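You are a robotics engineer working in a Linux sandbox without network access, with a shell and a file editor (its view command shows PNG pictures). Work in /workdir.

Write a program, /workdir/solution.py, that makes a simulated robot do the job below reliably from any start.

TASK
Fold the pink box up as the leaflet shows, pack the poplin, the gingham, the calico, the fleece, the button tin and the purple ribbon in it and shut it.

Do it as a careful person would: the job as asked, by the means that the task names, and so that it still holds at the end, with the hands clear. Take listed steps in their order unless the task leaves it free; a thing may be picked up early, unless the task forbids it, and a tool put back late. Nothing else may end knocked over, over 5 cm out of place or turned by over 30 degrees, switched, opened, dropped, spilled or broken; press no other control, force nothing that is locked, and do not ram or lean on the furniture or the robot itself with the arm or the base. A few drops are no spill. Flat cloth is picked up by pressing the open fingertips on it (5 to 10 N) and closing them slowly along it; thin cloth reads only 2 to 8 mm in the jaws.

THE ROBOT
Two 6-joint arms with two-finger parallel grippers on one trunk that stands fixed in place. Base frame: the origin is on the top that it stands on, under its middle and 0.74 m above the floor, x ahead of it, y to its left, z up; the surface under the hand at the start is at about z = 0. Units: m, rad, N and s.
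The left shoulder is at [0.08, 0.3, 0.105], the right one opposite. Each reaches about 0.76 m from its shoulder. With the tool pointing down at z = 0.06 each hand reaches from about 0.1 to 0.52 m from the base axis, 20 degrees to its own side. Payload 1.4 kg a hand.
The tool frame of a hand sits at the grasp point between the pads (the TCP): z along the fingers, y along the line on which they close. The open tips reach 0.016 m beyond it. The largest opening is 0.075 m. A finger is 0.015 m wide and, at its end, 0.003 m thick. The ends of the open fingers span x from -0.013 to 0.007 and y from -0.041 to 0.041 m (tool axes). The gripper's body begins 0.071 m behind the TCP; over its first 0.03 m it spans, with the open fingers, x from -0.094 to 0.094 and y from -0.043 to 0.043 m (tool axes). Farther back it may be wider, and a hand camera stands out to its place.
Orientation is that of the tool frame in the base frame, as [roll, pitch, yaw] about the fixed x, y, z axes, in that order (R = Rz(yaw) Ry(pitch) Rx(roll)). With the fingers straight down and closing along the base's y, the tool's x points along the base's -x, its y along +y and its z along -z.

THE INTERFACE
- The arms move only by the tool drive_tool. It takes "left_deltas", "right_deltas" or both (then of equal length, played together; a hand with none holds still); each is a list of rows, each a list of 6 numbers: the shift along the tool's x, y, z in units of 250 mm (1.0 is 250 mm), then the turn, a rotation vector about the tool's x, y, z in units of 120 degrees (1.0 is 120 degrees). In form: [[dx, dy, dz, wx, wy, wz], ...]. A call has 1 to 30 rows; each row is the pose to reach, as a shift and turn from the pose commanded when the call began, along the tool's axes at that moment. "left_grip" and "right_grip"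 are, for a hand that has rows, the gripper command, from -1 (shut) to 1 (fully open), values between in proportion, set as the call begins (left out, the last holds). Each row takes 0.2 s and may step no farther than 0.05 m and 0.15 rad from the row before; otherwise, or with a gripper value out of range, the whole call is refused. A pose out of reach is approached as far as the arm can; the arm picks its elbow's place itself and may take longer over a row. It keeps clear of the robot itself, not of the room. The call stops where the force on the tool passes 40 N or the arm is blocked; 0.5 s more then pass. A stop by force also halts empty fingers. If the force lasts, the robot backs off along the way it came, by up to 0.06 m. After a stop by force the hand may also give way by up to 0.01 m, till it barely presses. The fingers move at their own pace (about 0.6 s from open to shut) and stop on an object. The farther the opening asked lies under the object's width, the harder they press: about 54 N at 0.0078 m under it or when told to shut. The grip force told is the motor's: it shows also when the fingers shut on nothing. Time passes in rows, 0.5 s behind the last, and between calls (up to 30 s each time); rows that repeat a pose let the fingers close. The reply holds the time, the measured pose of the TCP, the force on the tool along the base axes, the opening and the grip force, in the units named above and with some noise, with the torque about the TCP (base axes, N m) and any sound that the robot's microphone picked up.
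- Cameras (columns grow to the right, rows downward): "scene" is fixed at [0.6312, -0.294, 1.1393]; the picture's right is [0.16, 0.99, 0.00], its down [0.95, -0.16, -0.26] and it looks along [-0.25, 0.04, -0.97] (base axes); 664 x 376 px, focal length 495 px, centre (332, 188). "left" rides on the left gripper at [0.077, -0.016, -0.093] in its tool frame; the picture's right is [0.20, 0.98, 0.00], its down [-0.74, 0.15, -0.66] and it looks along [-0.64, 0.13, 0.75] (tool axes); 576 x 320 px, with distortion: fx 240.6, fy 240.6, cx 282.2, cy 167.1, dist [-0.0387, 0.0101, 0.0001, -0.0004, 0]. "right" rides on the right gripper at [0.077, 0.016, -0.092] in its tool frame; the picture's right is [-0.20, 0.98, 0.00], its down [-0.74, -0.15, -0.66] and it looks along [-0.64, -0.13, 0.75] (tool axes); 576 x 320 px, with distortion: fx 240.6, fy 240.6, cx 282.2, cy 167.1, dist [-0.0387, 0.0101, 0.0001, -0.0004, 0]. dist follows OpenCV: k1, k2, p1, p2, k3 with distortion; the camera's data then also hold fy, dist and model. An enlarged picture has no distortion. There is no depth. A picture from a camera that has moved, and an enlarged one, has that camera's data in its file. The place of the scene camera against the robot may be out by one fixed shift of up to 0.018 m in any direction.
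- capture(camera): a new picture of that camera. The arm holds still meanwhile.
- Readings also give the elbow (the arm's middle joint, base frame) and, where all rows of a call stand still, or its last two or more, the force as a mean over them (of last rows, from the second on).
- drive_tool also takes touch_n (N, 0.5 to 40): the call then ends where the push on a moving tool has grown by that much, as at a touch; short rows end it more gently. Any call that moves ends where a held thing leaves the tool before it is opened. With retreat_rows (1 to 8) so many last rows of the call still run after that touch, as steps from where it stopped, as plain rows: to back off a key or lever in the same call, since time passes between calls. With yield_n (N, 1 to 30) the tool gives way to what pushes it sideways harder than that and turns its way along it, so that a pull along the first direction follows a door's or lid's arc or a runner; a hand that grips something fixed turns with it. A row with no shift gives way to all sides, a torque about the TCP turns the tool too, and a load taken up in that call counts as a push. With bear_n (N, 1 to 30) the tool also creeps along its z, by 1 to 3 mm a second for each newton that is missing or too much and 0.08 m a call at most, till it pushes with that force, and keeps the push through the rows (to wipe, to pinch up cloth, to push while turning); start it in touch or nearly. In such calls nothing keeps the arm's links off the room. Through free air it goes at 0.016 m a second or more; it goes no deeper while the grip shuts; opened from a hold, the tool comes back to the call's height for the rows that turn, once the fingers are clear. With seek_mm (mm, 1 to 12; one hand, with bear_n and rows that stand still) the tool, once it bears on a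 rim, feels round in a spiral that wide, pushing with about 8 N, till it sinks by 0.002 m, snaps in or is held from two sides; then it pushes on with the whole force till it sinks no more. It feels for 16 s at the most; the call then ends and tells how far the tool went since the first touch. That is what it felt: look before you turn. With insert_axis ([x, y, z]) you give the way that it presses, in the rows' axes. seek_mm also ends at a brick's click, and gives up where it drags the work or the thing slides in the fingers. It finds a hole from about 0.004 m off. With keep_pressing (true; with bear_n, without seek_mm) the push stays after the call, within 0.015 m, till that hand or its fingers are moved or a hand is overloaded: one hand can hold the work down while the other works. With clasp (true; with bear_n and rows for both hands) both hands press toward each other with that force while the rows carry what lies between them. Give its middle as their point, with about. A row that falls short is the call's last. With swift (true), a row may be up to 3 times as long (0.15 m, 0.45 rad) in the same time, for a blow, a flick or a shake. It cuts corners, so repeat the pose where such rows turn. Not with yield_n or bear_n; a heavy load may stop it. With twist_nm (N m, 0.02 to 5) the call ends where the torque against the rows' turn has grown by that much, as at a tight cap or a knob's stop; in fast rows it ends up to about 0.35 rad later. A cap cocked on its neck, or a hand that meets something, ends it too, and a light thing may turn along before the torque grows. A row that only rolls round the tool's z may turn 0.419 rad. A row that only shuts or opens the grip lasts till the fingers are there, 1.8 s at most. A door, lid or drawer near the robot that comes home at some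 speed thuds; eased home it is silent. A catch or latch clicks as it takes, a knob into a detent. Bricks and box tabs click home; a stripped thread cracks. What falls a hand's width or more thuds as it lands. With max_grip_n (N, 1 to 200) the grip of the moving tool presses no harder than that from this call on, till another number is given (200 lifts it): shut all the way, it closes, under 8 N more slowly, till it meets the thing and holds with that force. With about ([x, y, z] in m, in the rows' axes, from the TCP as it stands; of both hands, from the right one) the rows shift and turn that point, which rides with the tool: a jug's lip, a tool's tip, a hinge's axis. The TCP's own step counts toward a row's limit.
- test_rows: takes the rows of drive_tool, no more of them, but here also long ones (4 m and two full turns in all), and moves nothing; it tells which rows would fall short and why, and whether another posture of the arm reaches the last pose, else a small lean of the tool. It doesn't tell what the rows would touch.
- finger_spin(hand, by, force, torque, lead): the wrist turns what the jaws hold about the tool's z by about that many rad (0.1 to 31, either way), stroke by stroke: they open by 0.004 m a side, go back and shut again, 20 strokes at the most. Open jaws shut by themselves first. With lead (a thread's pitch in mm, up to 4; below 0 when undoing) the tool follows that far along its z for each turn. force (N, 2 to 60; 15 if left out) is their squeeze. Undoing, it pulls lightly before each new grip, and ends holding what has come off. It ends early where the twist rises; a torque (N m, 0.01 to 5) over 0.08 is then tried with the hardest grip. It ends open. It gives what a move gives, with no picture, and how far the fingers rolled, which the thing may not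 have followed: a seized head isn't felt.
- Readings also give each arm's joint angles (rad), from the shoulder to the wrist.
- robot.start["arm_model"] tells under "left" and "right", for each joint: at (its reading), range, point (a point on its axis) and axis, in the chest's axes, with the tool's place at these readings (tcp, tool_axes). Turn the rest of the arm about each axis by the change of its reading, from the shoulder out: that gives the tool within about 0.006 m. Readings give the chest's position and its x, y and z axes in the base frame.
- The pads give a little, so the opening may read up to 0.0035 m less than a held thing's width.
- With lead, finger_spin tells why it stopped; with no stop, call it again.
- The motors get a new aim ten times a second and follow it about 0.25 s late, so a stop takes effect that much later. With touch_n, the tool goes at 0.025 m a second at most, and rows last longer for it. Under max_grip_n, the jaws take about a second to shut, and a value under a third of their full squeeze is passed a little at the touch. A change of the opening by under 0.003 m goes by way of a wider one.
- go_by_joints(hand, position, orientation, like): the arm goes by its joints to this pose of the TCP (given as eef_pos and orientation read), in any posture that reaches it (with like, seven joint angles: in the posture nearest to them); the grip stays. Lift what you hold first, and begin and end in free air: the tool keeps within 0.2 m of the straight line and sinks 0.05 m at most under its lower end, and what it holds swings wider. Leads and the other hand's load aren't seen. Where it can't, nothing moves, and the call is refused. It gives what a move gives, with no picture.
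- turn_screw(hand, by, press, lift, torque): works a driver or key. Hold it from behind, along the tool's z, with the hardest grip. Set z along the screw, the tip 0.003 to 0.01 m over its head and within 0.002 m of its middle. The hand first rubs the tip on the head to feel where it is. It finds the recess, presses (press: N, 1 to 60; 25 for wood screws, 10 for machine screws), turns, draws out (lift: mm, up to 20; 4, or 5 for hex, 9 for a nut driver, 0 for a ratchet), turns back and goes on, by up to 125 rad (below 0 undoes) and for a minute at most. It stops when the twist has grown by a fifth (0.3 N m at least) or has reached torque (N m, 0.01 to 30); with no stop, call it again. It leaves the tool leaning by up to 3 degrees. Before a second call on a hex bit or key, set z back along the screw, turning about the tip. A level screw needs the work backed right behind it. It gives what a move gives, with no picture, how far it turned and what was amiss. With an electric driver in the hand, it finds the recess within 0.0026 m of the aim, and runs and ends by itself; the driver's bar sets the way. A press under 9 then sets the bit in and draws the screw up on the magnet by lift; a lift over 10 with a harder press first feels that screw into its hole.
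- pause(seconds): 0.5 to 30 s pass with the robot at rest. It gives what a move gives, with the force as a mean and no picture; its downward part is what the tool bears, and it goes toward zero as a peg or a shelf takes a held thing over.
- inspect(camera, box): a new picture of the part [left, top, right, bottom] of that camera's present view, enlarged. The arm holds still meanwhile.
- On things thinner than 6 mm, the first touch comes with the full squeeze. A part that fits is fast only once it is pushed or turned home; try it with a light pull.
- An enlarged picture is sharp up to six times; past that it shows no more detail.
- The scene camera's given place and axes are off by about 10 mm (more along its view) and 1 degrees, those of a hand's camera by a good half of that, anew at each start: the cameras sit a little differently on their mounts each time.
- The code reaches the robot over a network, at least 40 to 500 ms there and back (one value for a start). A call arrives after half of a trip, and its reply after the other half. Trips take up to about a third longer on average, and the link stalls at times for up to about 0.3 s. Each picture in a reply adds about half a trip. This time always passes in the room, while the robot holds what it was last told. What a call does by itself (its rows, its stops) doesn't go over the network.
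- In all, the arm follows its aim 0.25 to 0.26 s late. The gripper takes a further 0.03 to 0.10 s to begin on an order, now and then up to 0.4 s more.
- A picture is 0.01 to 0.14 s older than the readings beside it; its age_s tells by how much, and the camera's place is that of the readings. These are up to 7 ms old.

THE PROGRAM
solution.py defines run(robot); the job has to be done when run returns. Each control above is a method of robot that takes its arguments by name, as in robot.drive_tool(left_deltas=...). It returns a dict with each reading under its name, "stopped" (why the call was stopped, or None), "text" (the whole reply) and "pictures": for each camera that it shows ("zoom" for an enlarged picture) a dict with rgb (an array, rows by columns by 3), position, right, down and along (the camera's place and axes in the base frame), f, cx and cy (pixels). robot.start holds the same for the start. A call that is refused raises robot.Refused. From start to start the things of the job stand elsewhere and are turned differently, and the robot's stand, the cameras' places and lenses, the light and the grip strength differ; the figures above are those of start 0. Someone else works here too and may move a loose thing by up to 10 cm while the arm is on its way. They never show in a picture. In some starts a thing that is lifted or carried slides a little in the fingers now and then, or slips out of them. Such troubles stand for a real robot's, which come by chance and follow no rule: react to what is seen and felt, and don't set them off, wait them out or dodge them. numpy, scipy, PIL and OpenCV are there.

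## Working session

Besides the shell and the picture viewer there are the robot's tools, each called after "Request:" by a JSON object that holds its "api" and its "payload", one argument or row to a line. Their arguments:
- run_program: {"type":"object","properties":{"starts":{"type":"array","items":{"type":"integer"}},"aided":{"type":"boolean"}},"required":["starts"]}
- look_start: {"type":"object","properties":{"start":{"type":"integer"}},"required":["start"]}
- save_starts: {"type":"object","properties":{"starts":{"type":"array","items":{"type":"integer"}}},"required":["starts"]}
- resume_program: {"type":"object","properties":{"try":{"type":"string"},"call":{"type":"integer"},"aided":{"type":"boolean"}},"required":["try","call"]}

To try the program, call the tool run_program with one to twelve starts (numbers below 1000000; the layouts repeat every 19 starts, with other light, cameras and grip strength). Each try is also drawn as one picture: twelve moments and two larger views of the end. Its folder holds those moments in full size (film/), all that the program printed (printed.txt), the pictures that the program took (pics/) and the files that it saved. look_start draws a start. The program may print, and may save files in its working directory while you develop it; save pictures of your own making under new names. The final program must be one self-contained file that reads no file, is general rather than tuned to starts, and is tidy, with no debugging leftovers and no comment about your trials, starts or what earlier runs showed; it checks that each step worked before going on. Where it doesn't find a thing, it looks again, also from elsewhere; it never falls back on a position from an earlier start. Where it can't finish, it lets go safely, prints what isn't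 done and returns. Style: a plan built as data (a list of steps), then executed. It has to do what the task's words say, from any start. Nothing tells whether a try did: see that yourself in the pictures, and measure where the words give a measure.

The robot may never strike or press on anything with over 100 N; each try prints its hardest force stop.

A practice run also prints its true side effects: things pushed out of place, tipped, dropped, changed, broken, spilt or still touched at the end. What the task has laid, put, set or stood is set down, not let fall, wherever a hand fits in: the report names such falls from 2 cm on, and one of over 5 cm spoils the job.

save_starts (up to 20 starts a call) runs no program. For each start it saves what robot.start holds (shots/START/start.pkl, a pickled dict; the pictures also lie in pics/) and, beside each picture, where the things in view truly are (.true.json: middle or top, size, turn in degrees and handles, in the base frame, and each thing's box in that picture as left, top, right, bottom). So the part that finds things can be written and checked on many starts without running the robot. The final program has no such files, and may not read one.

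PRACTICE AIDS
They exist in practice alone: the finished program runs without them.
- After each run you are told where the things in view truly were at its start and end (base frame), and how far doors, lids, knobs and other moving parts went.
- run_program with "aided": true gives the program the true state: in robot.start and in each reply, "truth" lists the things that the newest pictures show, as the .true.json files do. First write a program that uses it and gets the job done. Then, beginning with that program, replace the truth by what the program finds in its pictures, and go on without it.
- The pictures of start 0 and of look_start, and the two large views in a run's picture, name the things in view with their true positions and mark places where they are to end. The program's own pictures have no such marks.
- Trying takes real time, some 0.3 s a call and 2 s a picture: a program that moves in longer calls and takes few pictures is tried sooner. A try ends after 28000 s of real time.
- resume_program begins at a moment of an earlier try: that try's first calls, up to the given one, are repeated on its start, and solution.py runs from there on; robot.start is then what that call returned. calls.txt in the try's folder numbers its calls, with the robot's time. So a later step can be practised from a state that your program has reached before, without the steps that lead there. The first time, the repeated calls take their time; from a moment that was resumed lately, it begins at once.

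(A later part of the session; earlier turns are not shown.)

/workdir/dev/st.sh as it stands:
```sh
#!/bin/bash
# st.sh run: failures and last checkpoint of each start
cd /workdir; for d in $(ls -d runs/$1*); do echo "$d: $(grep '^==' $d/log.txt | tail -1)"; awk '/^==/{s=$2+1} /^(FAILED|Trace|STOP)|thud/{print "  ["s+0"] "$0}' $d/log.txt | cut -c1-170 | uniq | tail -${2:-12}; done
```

```bash
cd /workdir && ls src && wc -l src/* && dev/st.sh 102 40 | head -150
```

```text
a_geometry.py
b_arm.py
c_picture.py
d_box.py
e_calibrate.py
f_table.py
g_folding.py
h_shutting.py
i_items.py
j_job.py
k_plan.py
  109 src/a_geometry.py
  253 src/b_arm.py
   77 src/c_picture.py
  207 src/d_box.py
  152 src/e_calibrate.py
   55 src/f_table.py
  244 src/g_folding.py
  102 src/h_shutting.py
  130 src/i_items.py
  513 src/j_job.py
   73 src/k_plan.py
 1915 total
runs/102_start111: == 24 shut the lid call 776 t 1443.1
  [10] STOP 358 stopped in row 2 (right hand): the held thing left the tool; the commanded pose is now the measured one
  [10] FAILED 358 move_together something has slipped from the jaws
  [10] STOP 359 stopped in row 4 (right hand): the held thing left the tool; the commanded pose is now the measured one
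  [10] FAILED 359 move_together something has slipped from the jaws
  [10] STOP 360 stopped in row 4 (right hand): the held thing left the tool; the commanded pose is now the measured one
  [10] FAILED 360 move_together something has slipped from the jaws
  [10] STOP 361 stopped in row 2 (right hand): the held thing left the tool; the commanded pose is now the measured one
  [10] FAILED 361 move_together something has slipped from the jaws
  [10] STOP 362 stopped in row 2 (right hand): the held thing left the tool; the commanded pose is now the measured one
  [10] FAILED 362 move_together something has slipped from the jaws
  [10] STOP 363 stopped in row 2 (right hand): the held thing left the tool; the commanded pose is now the measured one
  [10] FAILED 363 move_together something has slipped from the jaws
  [13] FAILED 463 expect the back wall stands at 22 degrees
runs/102_start116: == 24 shut the lid call 857 t 1731.7
  [10] STOP 412 stopped in row 2 (right hand): the held thing left the tool; the commanded pose is now the measured one
  [10] FAILED 412 move_together something has slipped from the jaws
  [23] FAILED 759 check_box the box has moved
runs/102_start120: == 24 shut the lid call 774 t 1418.1
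  [10] STOP 390 stopped in row 2 (right hand): the held thing left the tool; the commanded pose is now the measured one
  [10] FAILED 390 move_together something has slipped from the jaws
  [10] STOP 391 stopped in row 4 (right hand): the held thing left the tool; the commanded pose is now the measured one
  [10] FAILED 391 move_together something has slipped from the jaws
  [10] STOP 392 stopped in row 3 (right hand): the held thing left the tool; the commanded pose is now the measured one
  [10] FAILED 392 move_together something has slipped from the jaws
runs/102_start121: == 24 shut the lid call 822 t 1530.4
  [10] STOP 400 stopped in row 2 (right hand): the held thing left the tool; the commanded pose is now the measured one
  [10] FAILED 400 move_together something has slipped from the jaws
runs/102_start122: == 24 shut the lid call 786 t 1655.2
  [10] STOP 393 stopped in row 2 (right hand): the held thing left the tool; the commanded pose is now the measured one
  [10] FAILED 393 move_together something has slipped from the jaws
  [10] STOP 395 stopped in row 2 (right hand): the held thing left the tool; the commanded pose is now the measured one
  [10] FAILED 395 move_together something has slipped from the jaws
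runs/102_start124: == 24 shut the lid call 754 t 1490.1
runs/102_start126: == 24 shut the lid call 743 t 1411.4
  [10] STOP 328 stopped in row 2 (right hand): the held thing left the tool; the commanded pose is now the measured one
  [10] FAILED 328 move_together something has slipped from the jaws
  [10] STOP 329 stopped in row 4 (right hand): the held thing left the tool; the commanded pose is now the measured one
  [10] FAILED 329 move_together something has slipped from the jaws
  [10] STOP 330 stopped in row 4 (right hand): the held thing left the tool; the commanded pose is now the measured one
  [10] FAILED 330 move_together something has slipped from the jaws
  [10] STOP 331 stopped in row 3 (right hand): the held thing left the tool; the commanded pose is now the measured one
  [10] FAILED 331 move_together something has slipped from the jaws
  [10] STOP 332 stopped in row 2 (right hand): the held thing left the tool; the commanded pose is now the measured one
  [10] FAILED 332 move_together something has slipped from the jaws
  [10] STOP 333 stopped in row 4 (right hand): the held thing left the tool; the commanded pose is now the measured one
  [10] FAILED 333 move_together something has slipped from the jaws
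  [10] STOP 334 stopped in row 2 (right hand): the held thing left the tool; the commanded pose is now the measured one
  [10] FAILED 334 move_together something has slipped from the jaws
  [10] STOP 336 stopped in row 3 (right hand): the held thing left the tool; the commanded pose is now the measured one
  [10] FAILED 336 move_together something has slipped from the jaws
  [10] STOP 337 stopped in row 4 (right hand): the held thing left the tool; the commanded pose is now the measured one
  [10] FAILED 337 move_together something has slipped from the jaws
  [10] STOP 338 stopped in row 4 (right hand): the held thing left the tool; the commanded pose is now the measured one
  [10] FAILED 338 move_together something has slipped from the jaws
  [10] STOP 339 stopped in row 4 (right hand): the held thing left the tool; the commanded pose is now the measured one
  [10] FAILED 339 move_together something has slipped from the jaws
  [10] STOP 340 stopped in row 3 (right hand): the held thing left the tool; the commanded pose is now the measured one
  [10] FAILED 340 move_together something has slipped from the jaws
  [10] STOP 341 stopped in row 3 (right hand): the held thing left the tool; the commanded pose is now the measured one
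  [10] FAILED 341 move_together something has slipped from the jaws
  [10] STOP 342 stopped in row 3 (right hand): the held thing left the tool; the commanded pose is now the measured one
  [10] FAILED 342 move_together something has slipped from the jaws
runs/102_start128: == 24 shut the lid call 756 t 1448.7
  [10] STOP 348 stopped in row 2 (right hand): the held thing left the tool; the commanded pose is now the measured one
  [10] FAILED 348 move_together something has slipped from the jaws
  [21] FAILED 642 pick the button tin is not where it was seen
runs/102_start129: == 24 shut the lid call 841 t 1694.4
  [10] STOP 329 stopped in row 2 (right hand): the held thing left the tool; the commanded pose is now the measured one
  [10] FAILED 329 move_together something has slipped from the jaws
  [10] STOP 330 stopped in row 1 (right hand): the held thing left the tool; the commanded pose is now the measured one
  [10] FAILED 330 move_together something has slipped from the jaws
  [10] STOP 333 stopped in row 4 (right hand): the held thing left the tool; the commanded pose is now the measured one
  [10] FAILED 333 move_together something has slipped from the jaws
  [17] FAILED 599 find_things the button tin is nowhere to be seen
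  [20] FAILED 713 pick the fleece is not where it was seen
runs/102_start131: == 24 shut the lid call 714 t 1569.4
  [10] STOP 328 stopped in row 2 (right hand): the held thing left the tool; the commanded pose is now the measured one
  [10] FAILED 328 move_together something has slipped from the jaws
  [10] STOP 329 stopped in row 4 (right hand): the held thing left the tool; the commanded pose is now the measured one
  [10] FAILED 329 move_together something has slipped from the jaws
  [10] STOP 331 stopped in row 1 (right hand): the held thing left the tool; the commanded pose is now the measured one
  [10] FAILED 331 move_together something has slipped from the jaws
runs/102_start132: == 9 bend the front wall over call 341 t 647.5
  [10] FAILED 411 expect the front wall stands at 54 degrees
  [10] FAILED 416 expect the front wall stands at 52 degrees
  [10] FAILED 420 expect the front wall stands at 52 degrees
  [10] FAILED 424 expect the front wall stands at 52 degrees
  [10] FAILED 428 expect the front wall stands at 53 degrees
  [10] FAILED 432 expect the front wall stands at 52 degrees
  [10] Trace expect:1472 < roll:1597 < carry_out:1895 <run_path>.Failed: the front wall stands at 52 degrees
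runs/102_start47: == 22 pack the purple ribbon call 781 t 1736.6
  [10] FAILED 358 easiest the work is out of the right arm's reach
  [10] STOP 388 stopped in row 2 (right hand): the held thing left the tool; the commanded pose is now the measured one
  [10] FAILED 388 move_together something has slipped from the jaws
  [10] STOP 389 stopped in row 4 (right hand): the held thing left the tool; the commanded pose is now the measured one
  [10] FAILED 389 move_together something has slipped from the jaws
  [10] STOP 390 stopped in row 4 (right hand): the held thing left the tool; the commanded pose is now the measured one
  [10] FAILED 390 move_together something has slipped from the jaws
  [10] STOP 391 stopped in row 4 (right hand): the held thing left the tool; the commanded pose is now the measured one
  [10] FAILED 391 move_together something has slipped from the jaws
  [10] STOP 392 stopped in row 4 (right hand): the held thing left the tool; the commanded pose is now the measured one
  [10] FAILED 392 move_together something has slipped from the jaws
  [10] STOP 394 stopped in row 1 (right hand): the held thing left the tool; the commanded pose is now the measured one
  [10] FAILED 394 move_together something has slipped from the jaws
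  [19] FAILED 675 easiest the work is out of the left arm's reach
  [23] FAILED 830 expect the lid stands at 28 degrees
  [23] FAILED 882 check_box the box has moved
  [23] FAILED 938 check_box the box has moved
  [23] FAILED 993 check_box the box has moved
  [23] FAILED 1050 check_box the box has moved
  [23] FAILED 1107 check_box the box has moved
  [23] Trace check_box:1463 < tuck_wings:1812 < carry_out:1895 <run_path>.Failed: the box has moved
```

```bash
cd /workdir && cat src/a_geometry.py src/b_arm.py src/c_picture.py
```

```text
import contextlib
import functools
import itertools
from dataclasses import dataclass, replace

import cv2
import numpy as np
from scipy.ndimage import map_coordinates
from scipy.optimize import least_squares
from scipy.spatial.transform import Rotation

# ---------------------------------------------------------------- geometry
# Poses are 4 x 4 matrices in metres. Angles are in degrees, but for the arms' joints.

MM = 1e-3
DEG = np.pi / 180
X, Y, Z = np.eye(3)
LEVEL = X + Y


class Failed(Exception):
    """A step did not have its effect, or cannot be carried out."""


class Slipped(Failed):
    """What was between the jaws has left them."""


def vec(*parts):
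    return np.array(parts, float)


def mm(*parts):
    return vec(*parts) * MM


def norm(v):
    return np.linalg.norm(v, axis=-1)


def unit(v):
    return v / (norm(v)[..., None] + 1e-12)


def rot(rotvec):
    """The rotation matrix of a rotation vector given in degrees."""
    return cv2.Rodrigues(np.asarray(rotvec, float) * DEG)[0]


def rotvec(R):
    return Rotation.from_matrix(R).as_rotvec() / DEG


def pose(p=(0, 0, 0), R=np.eye(3)):
    T = np.eye(4)
    T[:3, :3], T[:3, 3] = R, p
    return T


def inv(T):
    return pose(-T[:3, :3].T @ T[:3, 3], T[:3, :3].T)


def apply(T, points):
    return points @ T[:3, :3].T + T[:3, 3]


def turned(point, turn):
    """The motion that turns by a rotation vector about a point."""
    R = rot(turn)
    return pose(point - R @ point, R)


def flat(x, y, yaw):
    return pose((x, y, 0), rot(Z * yaw))


def yaw_of(T):
    return np.arctan2(T[1, 0], T[0, 0]) / DEG


def wrap(angle, period=360):
    return (angle + period / 2) % period - period / 2


def axes_along(z, x):
    z = unit(z)
    x = unit(x - z * (z @ x))
    return np.c_[x, np.cross(z, x), z]


def between(A, B, t):
    return pose(A[:3, 3] + t * (B[:3, 3] - A[:3, 3]), A[:3, :3] @ rot(t * rotvec(A[:3, :3].T @ B[:3, :3])))


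def raised(T, height):
    return pose(Z * height * MM) @ T


def numbers(T):
    """A small motion as its shift (mm) and its rotation vector."""
    return np.r_[T[:3, 3] / MM, rotvec(T[:3, :3])]


def apart(A, B):
    """How far two poses differ: metres and degrees."""
    return norm(A[:3, 3] - B[:3, 3]), norm(rotvec(A[:3, :3].T @ B[:3, :3]))


# ---------------------------------------------------------------- the arms

UPPER, FORE, WRIST, TOOL = vec(0, 0, 0.264), vec(-0.06, 0, 0.245), vec(0, 0, 0.074), vec(0.044, 0, 0.1663)
JOINT_LOW = vec(-2.58, -1.53, 0.45, -1.53, -1.53, -2.05)
JOINT_HIGH = vec(2.58, 2.05, 3.05, 1.53, 1.53, 2.05)
STIFFNESS = vec(80, 80, 80, 10, 10, 10)             # N m / rad of the motors
FLEX = vec(0, 0.045, 0.03, 0.45, 0.6, 0) * DEG      # rad / N m that the readings don't show
DOWN = np.diag([-1.0, 1, -1])
TIP = mm(0, 0, 16)
OPEN = 75
POST = 0.06                                         # the radius of the trunk and of the arms' feet
HAND_HULL = mm(*[(x, s * y, z) for s in (-1, 1) for x, y, z in
                 ((0, 41, 16), (94, 43, -70), (-94, 43, -50), (110, 20, -90), (0, 65, -55))])


def tip_at(point, R, tip=TIP):
    """The pose of the TCP that puts a point of the tool at a place."""
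    return pose(point - R @ tip, R)


def hand_clearance(T, points, gap):
    """Roughly how far the nearest of the points is from a hand."""
    x, y, z = (apply(inv(T), points) / MM).T
    fingers = (z - 16, x - 7, 0.7 * (0.9 * z - 21 - x), -96 - x, abs(y) - gap / 2 - np.interp(z, (-50, -12, 16), (23, 6, 3)))
    wrist = (z + 88, abs(x) - 105, abs(y) - 45)
    return min(np.max(fingers, 0).min(), np.max(wrist, 0).min()) * MM


class Arm:
    """One arm's kinematics, with what the calibration finds out about it."""

    def __init__(self, side, start):
        self.side = side
        self.foot = vec(0.06, 0.3 if side == "left" else -0.3, 0.1049)
        self.read(start)
        self.command = self.reading
        self.nominal = np.eye(4), np.zeros(6), inv(self.reading) @ Picture(start["pictures"][side]).camera
        self.adopt(*self.nominal)

    def adopt(self, base, offset, mount):
        """From now on, reckon with this place of the arm, these errors of its readings and this place of its camera."""
        self.base, self.offset, self.mount = base, offset, mount
        self.goal, self.bias = self.true_pose(self.solve(self.command)), np.zeros(6)

    def read(self, reply):
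        get = lambda name: reply[f"{self.side}_{name}"]
        self.reading = pose(get("eef_pos"), Rotation.from_euler("xyz", get("orientation")).as_matrix())
        self.force = vec(*reply.get(f"{self.side}_mean force", get("force")))
        self.gap, self.squeeze = get("finger_gap") / MM, get("grasp_force")

    def chain(self, q):
        """A point on each joint's axis, these axes, and the pose of the TCP."""
        q = q / DEG
        swing = rot(Z * q[0])
        upper, fore, wrist = (swing @ rot(Y * a) for a in np.cumsum(q[1:4]))
        R = wrist @ rot(X * q[4]) @ rot(Z * q[5])
        points = np.cumsum([self.foot, 0.02 * swing[:, 0], upper @ UPPER, fore @ FORE, wrist @ WRIST, R @ TOOL], 0)
        return points, np.array([Z, *[swing[:, 1]] * 3, wrist[:, 0], R[:, 2]]), pose(points[5], R)

    def solve(self, T):
        """The joint angles for a pose as it is read; out of reach, the elbow goes past its range."""
        p = apply(T, -TOOL) - self.foot
        swing = np.arctan2(p[1], p[0])
        M = rot(-Z * swing / DEG) @ T[:3, :3]
        pitch = (np.arctan2(M[0, 2], M[2, 2]) + 0.5) % (2 * np.pi) - 0.5
        r, z = np.hypot(p[0], p[1]) - 0.02 - WRIST[2] * np.sin(pitch), p[2] - WRIST[2] * np.cos(pitch)
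        a, b = UPPER[2], np.hypot(FORE[0], FORE[2])
        bend = np.arccos(np.clip((r * r + z * z - a * a - b * b) / (2 * a * b), -1, 1))
        shoulder = np.arctan2(r, z) - np.arctan2(b * np.sin(bend), a + b * np.cos(bend))
        elbow = bend - np.arctan2(FORE[0], FORE[2])
        return vec(swing, shoulder, elbow, pitch - shoulder - elbow,
                   -np.arcsin(np.clip(M[1, 2], -1, 1)), np.arctan2(M[1, 0], M[1, 1]))

    def sag(self, q):
        """How far the links' weight bends each joint beyond its reading."""
        points, axes, T = self.chain(q)
        masses = vec(0, 1.4, 1.0, 0.45, 0.4, 0.7)
        centres = np.array([points[0], points[1:3].mean(0), points[2:4].mean(0), points[4],
                            apply(T, -TOOL[2] * Z), apply(T, vec(0.008, 0, -0.09))])
        beyond = lambda v: np.cumsum(v[::-1], 0)[::-1]
        levers = beyond(masses[:, None] * centres) - beyond(masses)[:, None] * points
        return FLEX * 9.81 * (axes[:, 1] * levers[:, 0] - axes[:, 0] * levers[:, 1])

    def true_pose(self, q):
        return self.base @ self.chain(q + self.offset + self.sag(q))[2]

    def joints(self, T):
        """The joint readings at which the TCP truly stands at a pose."""
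        q = self.solve(inv(self.base) @ T) - self.offset
        return q - self.sag(q)

    def reserve(self, T):
        """How far the joints are from their ends (rad) at a pose; below 0 it is out of reach."""
        q = self.joints(T)
        return min((q - JOINT_LOW).min(), (JOINT_HIGH - q).min())

    def slack(self, T):
        """The reserve, or less where the hand comes near the robot's own posts."""
        posts = norm((apply(T, HAND_HULL)[:, None] - [self.foot, 0 * self.foot]) * LEVEL).min() - POST
        return min(self.reserve(T), 5 * posts)

    def pressing(self, T, force, tip=TIP):
        """The pose to command so that the soft joints, held at T, push with that force."""
        q = self.joints(T)
        points, axes, tool = self.chain(q)
        return self.true_pose(q + np.cross(axes, apply(tool, tip) - points) @ force / STIFFNESS)

    @property
    def now(self):
        return self.true_pose(self.solve(self.reading))

    def lag(self, T):
        """From where the fingertips would be at a pose to where they are (mm)."""
        return (apply(self.now, TIP) - apply(T, TIP)) / MM

    def correct(self, T, share):
        """From now on, command a share of what the joints lack of a pose on top."""
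        self.bias = np.clip(self.bias + share * (self.joints(T) - self.joints(self.now)), -0.06, 0.06)

    def facing(self, point, lean=0, spin=0):
        """The hand's orientation over a point: down, but for a lean away from the shoulder."""
        out = unit((point - self.foot) * LEVEL)
        return axes_along(out * np.tan(lean * DEG) - Z, -out) @ rot(Z * spin)

    def within_reach(self, T):
        """The pose, leant outward about the fingertips as far as the arm needs it."""
        across = unit(np.cross(apply(T, -TOOL) - self.foot, Z))
        leant = (turned(apply(T, TIP), across * lean) @ T for lean in range(0, 70, 2))
        return next((P for P in leant if self.reserve(P) > 0.04), T)

    @property
    def parking(self):
        place = self.foot * LEVEL + rot(Z * (-45 if self.side == "right" else 10)) @ vec(0.35, 0, 0.12)
        return self.within_reach(pose(place, self.facing(place, 5)))

    @property
    def parked(self):
        return apart(self.goal, self.parking)[0] < 0.02

    def swing_to(self, start, end):
        """A way between two poses along which all joints turn evenly."""
        a, b = self.joints(start), self.joints(end)
        count = int(np.abs(b - a).max() / 0.08) + 1
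        return [self.true_pose(a + (b - a) * i / count) for i in range(1, count)] + [end]


class Body:
    """Moves the hands along true poses, and takes pictures."""

    def __init__(self, robot):
        self.robot = robot
        self.left, self.right = self.arms = Arm("left", robot.start), Arm("right", robot.start)
        self.clicks = 0
        self.scene_camera = Picture(robot.start["pictures"]["scene"]).camera

    def order(self, control, **arguments):
        try:
            reply = control(**arguments)
        except self.robot.Refused as refusal:
            raise Failed(f"the robot has refused a move ({refusal})") from refusal
        for arm in self.arms:
            arm.read(reply)
        self.clicks += reply["text"].count("click")
        return reply

    def wait(self, seconds):
        self.order(self.robot.pause, seconds=seconds)

    def move(self, arm, way, gap=None, **options):
        if gap is not None:
            options[f"{arm.side}_grip"] = float(2 * gap / OPEN - 1)
        self.move_together([arm], [[T] for T in way], **options)

    def move_together(self, arms, way, step=40, turn=7.5, rest=0, **options):
        """The way lists a pose for each of the arms; a row takes at most step mm and turn degrees."""
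        rows, last = [], [arm.goal for arm in arms]
        for poses in way:
            shift, angle = np.max([apart(A, B) for A, B in zip(last, poses)], 0)
            count = int(max(shift / (step * MM), angle / turn) * 0.999) + 1
            rows += [[between(A, B, (i + 1) / count) for A, B in zip(last, poses)] for i in range(count)]
            last = poses
        rows += [last] * rest
        for arm, poses in zip(arms, zip(*rows)):
            if min(arm.reserve(T) for T in poses) < min(0, arm.reserve(arm.goal)) - 0.02:
                raise Failed(f"a place is out of the {arm.side} arm's reach")
        for first in range(0, len(rows), 30):
            aims = []
            for arm, poses in zip(arms, zip(*rows[first:first + 30])):
                commands = [arm.chain(arm.joints(T) + arm.bias)[2] for T in poses]
                deltas = [inv(arm.command) @ T for T in commands]
                options[f"{arm.side}_deltas"] = [np.r_[T[:3, 3] / 0.25, rotvec(T[:3, :3]) / 120].tolist() for T in deltas]
                aims.append((commands[-1], poses[-1]))
            reply = self.order(self.robot.drive_tool, **options)
            for arm, aim in zip(arms, aims):
                arm.command, arm.goal = aim
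            if reply["stopped"] or "out of reach" in reply["text"]:
                for arm in self.arms if reply["stopped"] else arms:
                    arm.command, arm.goal, arm.bias = arm.reading, arm.now, np.zeros(6)
                if "left the tool" in reply["text"]:
                    raise Slipped("something has slipped from the jaws")
                raise Failed(f"a move was cut short ({reply['stopped'] or 'out of reach'})")

    def settle(self, arm, T, tolerance=1.5, tries=3):
        """Make up for the joints' friction till the fingertips are within so many mm of a pose."""
        for _ in range(tries):
            if norm(arm.lag(T)) > tolerance:
                arm.correct(T, 0.7)
                self.move(arm, [], rest=1)

    def relax(self, arm):
        if arm.bias.any():
            arm.goal, arm.bias = arm.true_pose(arm.joints(arm.goal) + arm.bias), np.zeros(6)

    def grip(self, arm, gap, **options):
        self.move(arm, [], gap=gap, rest=5, **options)

    def brush(self, arm, T, gap, **options):
        """Move on to a pose even if card that lay between both pads leaves them on the way."""
        for opening in (gap, None, None):
            with contextlib.suppress(Slipped):
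                return self.move(arm, [T], gap=opening, **options)

    def travel(self, arm, T, above, **options):
        """Go to a pose through the free air, the whole hand staying so many mm above the table."""
        self.relax(arm)
        if (apart(arm.goal, T) < vec(0.025, 15)).all():
            return self.move(arm, [T], **options)
        lifted = lambda P: arm.within_reach(raised(P, max(0, above - apply(P, HAND_HULL)[:, 2].min() / MM)))
        start, end = lifted(arm.goal), lifted(T)
        way = arm.swing_to(arm.goal, start) + [lifted(P) for P in arm.swing_to(start, end)] + arm.swing_to(end, T)
        self.move(arm, thin_out(arm.goal, way), **options)

    def picture(self, arm=None):
        name = arm.side if arm else "scene"
        if arm:
            self.wait(0.5)
        picture = Picture(self.robot.capture(camera=name)["pictures"][name])
        if arm:
            picture.joints = arm.solve(arm.reading)
        picture.camera = arm.now @ arm.mount if arm else self.scene_camera
        return picture


def thin_out(start, way):
    """Leave out the poses of a way that one row can skip."""
    kept = [start]
    for T, following in zip(way, way[1:]):
        shift, angle = apart(kept[-1], following)
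        if shift > 0.03 or angle > 7:
            kept.append(T)
    return kept[1:] + way[-1:]


# ---------------------------------------------------------------- pictures

MAP_CORNER, MAP_CELL = vec(-0.25, -0.95), 4 * MM
MAP = np.stack(np.meshgrid(np.arange(300), np.arange(400), 0), -1)[:, :, 0] * MAP_CELL + (*MAP_CORNER, 0)


def sample(image, pixels):
    return map_coordinates(image, [pixels[..., 1], pixels[..., 0]], order=1, mode="nearest")


def blur(image, sigma):
    return cv2.GaussianBlur(image, (0, 0), sigma)


def grow(mask, size):
    return cv2.dilate(mask.astype(np.uint8), np.ones((size, size), np.uint8)) > 0


class Picture:
    """A picture freed of distortion, its camera's pose, and what its colours tell."""

    def __init__(self, data):
        self.f, self.centre = data["f"], vec(data["cx"], data["cy"]) - 0.5
        left, _, right = np.linalg.svd(np.c_[data["right"], data["down"], data["along"]])
        self.camera = pose(data["position"], left @ right)
        self.joints = None
        rgb = np.asarray(data["rgb"], np.float32)
        if data.get("dist") is not None:
            lens = lambda fy: vec((self.f, 0, self.centre[0]), (0, fy, self.centre[1]), (0, 0, 1))
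            rgb = cv2.undistort(rgb, lens(data["fy"]), vec(*data["dist"]), None, lens(self.f))
        self.rgb = rgb
        r, g, b = cv2.split(blur(rgb, 0.8))
        total = r + g + b + 30
        self.light = np.log(total)
        self.rosy = r + b - 2 * g
        self.pink = (self.rosy > np.interp(r, (215, 245), (0.05, 0.022)) * total) & (r > b)
        self.green = (g - r > 0.035 * total) & (g >= b)
        smooth = cv2.blur(rgb, (5, 5))
        top, colour = smooth.max(2), np.ptp(smooth, axis=2)
        distant = norm(self.camera[:3, 3]) > 0.95
        robot = ((top < 125) & (colour < 14)) | (distant & (colour < 0.13 * top) & ~self.pink)
        self.hidden = np.float32(grow(~grow(~robot, 5), 11 if distant else 15))
        self.evidence = (np.float32(self.pink) - self.green) * (1 - self.hidden)

    @property
    def mat(self):
        return self.green & (self.light < np.median(self.light[self.green]) + 0.25) if self.green.any() else self.green

    @property
    def balanced(self):
        """The picture with its colour cast and brightness evened out by those of the mat."""
        return self.rgb / np.median(self.rgb[self.green], 0) * (120, 150, 133) if self.green.any() else self.rgb

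    def project(self, points):
        """The pixels of the points, and their depths."""
        local = apply(inv(self.camera), points)
        depth = np.maximum(local[..., 2], 1e-3)
        return self.centre + self.f * local[..., :2] / depth[..., None], depth

    def shows(self, pixels):
        inside = ((pixels > 4) & (pixels < vec(*self.light.shape[::-1]) - 5)).all(-1)
        return inside & (sample(self.hidden, pixels) < 0.5)

    def mapped(self, image):
        """The image laid on the map of the table, each cell weighted by how steeply the camera looks at it."""
        pixels, depth = self.project(MAP)
        steep = self.camera[2, 3] / norm(MAP - self.camera[:3, 3])
        return sample(np.float32(image), pixels) * steep * ((depth > 0.05) & self.shows(pixels))

    def from_above(self, image, corner, size, cell, height):
        """The image laid on a level plane: columns along x and rows along y, from that corner."""
        corners = vec((0, 0), (1, 0), (1, 1), (0, 1)) * size
        pixels = self.project(np.c_[corner + corners * cell, [height] * 4])[0]
        warp = cv2.getPerspectiveTransform(np.float32(pixels), np.float32(corners))
        return cv2.warpPerspective(np.float32(image), warp, tuple(size))
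```

```bash
cd /workdir && cat src/d_box.py src/f_table.py
```

```text
# ---------------------------------------------------------------- the box
# The box's frame: the origin under the middle of its floor, x to its right, y toward the lid, z up.

CARD = 3 * MM
BALANCE = mm(0, 50, 0)


def mirrored(half):
    return half + [(-x, y) for x, y in half[::-1]]


def panel_table():
    """name: (parent, a point of the crease, the way the panel runs from it, outline), flat and in mm."""
    table = {
        "floor": (None, (0, 0), (0, 1), mirrored([(101.5, -71.6), (101.5, 71.6)])),
        "front wall": ("floor", (0, -71.6), (0, -1), mirrored([(103, -110.6), (103, -71.6)])),
        "wall top": ("front wall", (0, -110.6), (0, -1), mirrored([(99, -117.2), (99, -110.6)])),
        "inner wall": ("wall top", (0, -117.2), (0, -1), mirrored(
            [(38.8, -154), (38.8, -156.8), (73.5, -156.8), (73.5, -154), (95.8, -154), (98.8, -117.2)])),
        "back wall": ("floor", (0, 71.6), (0, 1), mirrored([(102, 71.6), (102, 110.3)])),
        "lid": ("back wall", (0, 110.3), (0, 1), mirrored([(97.4, 110.3), (97.4, 243.4)])),
        "flap": ("lid", (0, 243.4), (0, 1), mirrored([(92.6, 243.4), (80.2, 275.4)])),
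    }
    for side, s in (("left", -1), ("right", 1)):
        for name, parent, point, way, outline in (
                ("side", "floor", (101.5, 0), (1, 0), [(101.5, -68.2), (140.7, -68.2), (140.7, 68.2), (101.5, 68.2)]),
                ("front ear", f"{side} side", (122, -68.2), (0, -1),
                 [(105.2, -68.2), (105.2, -117.6), (129, -117.6), (138.8, -98.4), (138.8, -68.2)]),
                ("back ear", f"{side} side", (122, 68.2), (0, 1),
                 [(138.8, 68.2), (138.8, 95.4), (128.6, 115.4), (105.2, 115.4), (105.2, 68.2)]),
                ("wing", "lid", (96.8, 180), (1, 0), [(96.8, 119), (109.4, 124), (116.4, 131), (122.3, 140.2),
                                                      (128.1, 152), (128.1, 225.6), (96.8, 238.7)])):
            table[f"{side} {name}"] = (parent, (s * point[0], point[1]), (s * way[0], way[1]),
                                       [(s * x, y) for x, y in outline[::s]])
    return table


class Panel:
    def __init__(self, name, parent, point, way, outline):
        self.name, self.parent = name, parent
        self.crease = mm(*point, 1.5)
        self.way = vec(*way, 0)
        self.axis = np.cross(self.way, Z)
        self.outline = mm(*[(x, y, 1.5) for x, y in outline])
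        rim, along = [], []
        for a, b in zip(self.outline, np.roll(self.outline, -1, 0)):
            length = norm(b - a)
            for d in np.linspace(3 * MM, length - 3 * MM, int(length / (5 * MM))) if length > 9 * MM else []:
                rim.append(a + d * unit(b - a))
                along.append(unit(b - a))
        self.rim, self.along = np.array(rim), np.array(along)


PANELS = {name: Panel(name, *entry) for name, entry in panel_table().items()}
WINGS = ("right wing", "left wing")


def lineage(name):
    return [] if name is None else [name] + lineage(PANELS[name].parent)


def in_front(camera, corners):
    """The part of a polygon that lies in front of a camera."""
    depth = apply(inv(camera), corners)[:, 2] - 0.02
    if depth.min() > 0:
        return corners
    kept = []
    for a, b, da, db in zip(corners, np.roll(corners, -1, 0), depth, np.roll(depth, -1)):
        kept += [a] * int(da > 0) + ([a + (b - a) * da / (da - db)] if da * db < 0 else [])
    return np.array(kept)


@dataclass
class Matches:
    """Points of the box's outline, each with the plane through the camera of the edge seen near it."""
    panels: np.ndarray
    points: np.ndarray
    planes: np.ndarray
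    due: int


class Box:
    """Where the box is believed to lie, and how far each crease is folded."""

    def __init__(self, T, angles=None):
        self.T = T
        self.angles = dict(angles or dict.fromkeys(PANELS, 0.0))

    def changed(self, angles):
        return Box(self.T, {**self.angles, **angles})

    def at(self, T):
        return Box(T, self.angles)

    def tipped(self, crease, angle):
        """The whole box turned about the line of a crease, so that the floor rises from it."""
        return self.at(self.T @ turned(PANELS[crease].crease, -PANELS[crease].axis * angle))

    @property
    def lid_angle(self):
        return self.angles["back wall"] + self.angles["lid"]

    def rim(self, names=PANELS):
        frames = self.frames()
        return np.vstack([apply(frames[name], PANELS[name].rim) for name in names])

    def frames(self):
        """For each panel, the motion from its place in the flat blank to where it is."""
        frames = {None: self.T}
        for name, panel in PANELS.items():
            frames[name] = frames[panel.parent] @ turned(panel.crease, panel.axis * self.angles[name])
        return frames

    def cover(self, picture, frames=None):
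        """The part of a picture that the box should cover."""
        frames = frames or self.frames()
        mask = np.zeros(picture.light.shape, np.float32)
        for name, panel in PANELS.items():
            for face in (-CARD / 2, CARD / 2):
                corners = in_front(picture.camera, apply(frames[name], panel.outline + face * Z))
                if len(corners) > 2:
                    cv2.fillPoly(mask, [np.int32(16 * picture.project(corners)[0])], 1, shift=4)
        return mask

    def agreement(self, pictures):
        """How many pixels the box would cover that are pink, less those that are not."""
        frames = self.frames()
        return sum(float(np.vdot(picture.evidence, self.cover(picture, frames))) for picture in pictures)

    def outline_matches(self, picture, reach):
        """Look for the box's outline within so many pixels of where it should be."""
        frames = self.frames()
        names = np.concatenate([[name] * len(panel.rim) for name, panel in PANELS.items()])
        middle = self.rim()
        along = np.vstack([panel.along @ frames[name][:3, :3].T for name, panel in PANELS.items()])
        face = np.vstack([np.tile(frames[name][:3, 2], (len(panel.rim), 1)) for name, panel in PANELS.items()])
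        eye = picture.camera[:3, 3]
        out = unit(np.cross(along, middle - eye))
        out *= np.sign((out * np.cross(along, face)).sum(1))[:, None]
        points = middle + face * np.sign((out * face).sum(1))[:, None] * CARD / 2
        pixels, depth = picture.project(points)
        across = unit((out @ picture.camera[:3, :3])[:, :2])
        beside = lambda offsets: pixels[:, None] + offsets[None, :, None] * across[:, None]
        free = sample(self.cover(picture, frames), beside(vec(2, 3.5, 5))).max(1) < 0.5
        offsets = np.arange(-reach - 1, reach + 1.1, 0.5)
        profile = sample(picture.rosy, beside(offsets))
        drop, offsets = profile[:, :-4] - profile[:, 4:], offsets[2:-2]
        best = drop.max(1)
        weight = np.maximum(drop - 0.4 * best[:, None], 0) * (abs(offsets - offsets[drop.argmax(1)][:, None]) < 2.6)
        shift = (weight * offsets).sum(1) / (weight.sum(1) + 1e-9)
        seen = pixels + across * shift[:, None]
        due = free & picture.shows(pixels) & (depth > 0.03)
        good = due & picture.shows(seen) & (best > 15) & (abs(shift) < reach - 1)
        planes = np.c_[across, -(across * (seen - picture.centre)).sum(1) / picture.f] * (picture.f / depth)[:, None]
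        return Matches(names[good], points[good], planes[good], int(due.sum()))

    def stepped(self, x, creases):
        """The box shifted (mm) and turned along its own axes, and with the creases folded further."""
        return Box(self.T @ flat(x[0] * MM, x[1] * MM, x[2]),
                   {**self.angles, **{name: min(self.angles[name] + d, 105) for name, d in zip(creases, x[3:])}})

    def fitted(self, pictures, doubt, moved):
        """The box as the pictures show it, and the share of its outline that they confirm.

        doubt tells by how many degrees each crease may be off, moved by how many mm the whole box.
        """
        creases = list(doubt)
        spread = np.r_[moved, moved, moved / 3, list(doubt.values())]
        x = np.zeros(len(spread))
        for size in (1, 1, 0.5, 0.25, 0.12):
            for i in np.flatnonzero(spread * size > 1):
                trials = [x + np.eye(len(x))[i] * spread[i] * size * k for k in (0, -0.5, 0.5, -1, 1)]
                x = max(trials, key=lambda t: self.stepped(t, creases).agreement(pictures) - 10 * norm(t / spread) ** 2)
        for reach in (12, 8, 6, 4, 4):
            box = self.stepped(x, creases)
            matches = [box.outline_matches(picture, reach) for picture in pictures]
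            rows, errors = map(np.concatenate, zip(*[box.equations(*pair, creases) for pair in zip(pictures, matches)]))
            change = np.zeros(len(x))
            for _ in range(6):
                weights = 0.2 / (1 + ((errors + rows @ change) * 4 / reach) ** 2)
                normal = rows.T @ (weights[:, None] * rows) + np.diag(spread ** -2.0)
                change = -np.linalg.solve(normal, rows.T @ (weights * errors) + x / spread ** 2)
            x = x + change
        share = (abs(errors + rows @ change) < 2).sum() / (20 + sum(found.due for found in matches))
        return self.stepped(x, creases), share

    def searched(self, pictures):
        """The box at the place within 0.14 m at which it covers the pink in the pictures best."""
        box = self
        for shift, turn, count in ((28, 15, 5), (10, 5, 2)):
            steps = range(-count, count + 1)
            box = max((box.at(box.T @ flat(a * shift * MM, b * shift * MM, c * turn))
                       for a in steps for b in steps for c in steps[1:-1]), key=lambda b: b.agreement(pictures))
        return box

    def equations(self, picture, found, creases):
        """The misfit of each matched point in pixels, and how it changes with each number of stepped()."""
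        points, normals = found.points, found.planes @ picture.camera[:3, :3].T
        frames = self.frames()
        columns = [normals @ self.T[:3, :2] * MM, np.cross(points - self.T[:3, 3], normals)[:, 2:] * DEG]
        for name in creases:
            moves = np.isin(found.panels, [other for other in PANELS if name in lineage(other)])
            lever = points - apply(frames[name], PANELS[name].crease)
            columns.append((moves * (np.cross(lever, normals) @ frames[name][:3, :3] @ PANELS[name].axis) * DEG)[:, None])
        return np.hstack(columns), (normals * (points - picture.camera[:3, 3])).sum(1)


# ---------------------------------------------------------------- the table

def smoothed(mask, gaps, specks):
    """A mask without gaps and without specks narrower than so many cells."""
    return grow(~grow(~grow(mask, gaps), gaps + specks - 1), specks)


class Table:
    """Where the green mat has been seen bare, and where the table ends ahead of the robot."""

    def __init__(self, foot):
        self.foot = foot
        self.bare = norm((MAP - foot) * LEVEL) < 0.11
        self.edge = self.clearance = None

    def update(self, pictures, box):
        under_box = np.zeros(self.bare.shape, np.uint8)
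        for name, frame in box.frames().items():
            if name and frame[2, 2] > 0.99:
                corners = (apply(frame, PANELS[name].outline)[:, :2] - MAP_CORNER) / MAP_CELL
                cv2.fillPoly(under_box, [np.int32(16 * corners)], 1, shift=4)
        for picture in pictures:
            self.bare |= smoothed((picture.mapped(picture.mat) > 0.4) | grow(under_box, 3), 3, 13)
        bare = smoothed(self.bare, 7, 1)
        ahead = abs(MAP[:, 0, 1] - self.foot[1]) < 0.25
        self.edge = self.edge or np.median((MAP[..., 0] * bare)[ahead].max(1))
        free = bare | (MAP[..., 0] > self.edge - 0.03)
        inside, outside = (cv2.distanceTransform(np.uint8(mask), cv2.DIST_L2, 5) for mask in (free, ~free))
        self.clearance = (inside - outside) * MAP_CELL

    def room_at(self, points):
        return sample(self.clearance, (points[..., :2] - MAP_CORNER) / MAP_CELL)

    def clearing(self, boxes, touches=()):
        """The least shift, and its cost, that keeps the boxes on the table and clear of things, and the touches in reach."""
        shifts = mm(*itertools.product(range(-120, 121, 5), range(-200, 151, 5), [0]))
        crowding, trouble = np.zeros((2, len(shifts)))
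        for box in boxes:
            rim = box.rim()
            crowding = np.maximum(crowding, 0.018 - self.room_at(rim[rim[:, 2] < 0.025][::2] + shifts[:, None]).min(1))
            trouble = np.maximum(trouble, (apply(box.T, BALANCE) + shifts)[:, 0] - (self.edge - 0.045))
        for point in touches:
            ahead, from_foot = (point + shifts)[:, 0], norm((point + shifts - self.foot) * LEVEL)
            trouble = np.max([trouble, 0.23 - from_foot, 0.19 - ahead, ahead - (self.edge - 0.05)], 0)
        cost = norm(shifts * (3, 1, 0)) + 10 * crowding + 30 * trouble
        return pose(shifts[cost.argmin()]), cost.min()

    def clear_place(self, box):
        return self.clearing([box])[0] @ box.T

    def way(self, box, goal, share=1):
        """Clear poses that lead the box to a goal, or that share of the way toward it."""
        return [box.T] + [self.clear_place(box.at(between(box.T, goal, t))) for t in np.linspace(0, share, 7)[1:]]
```

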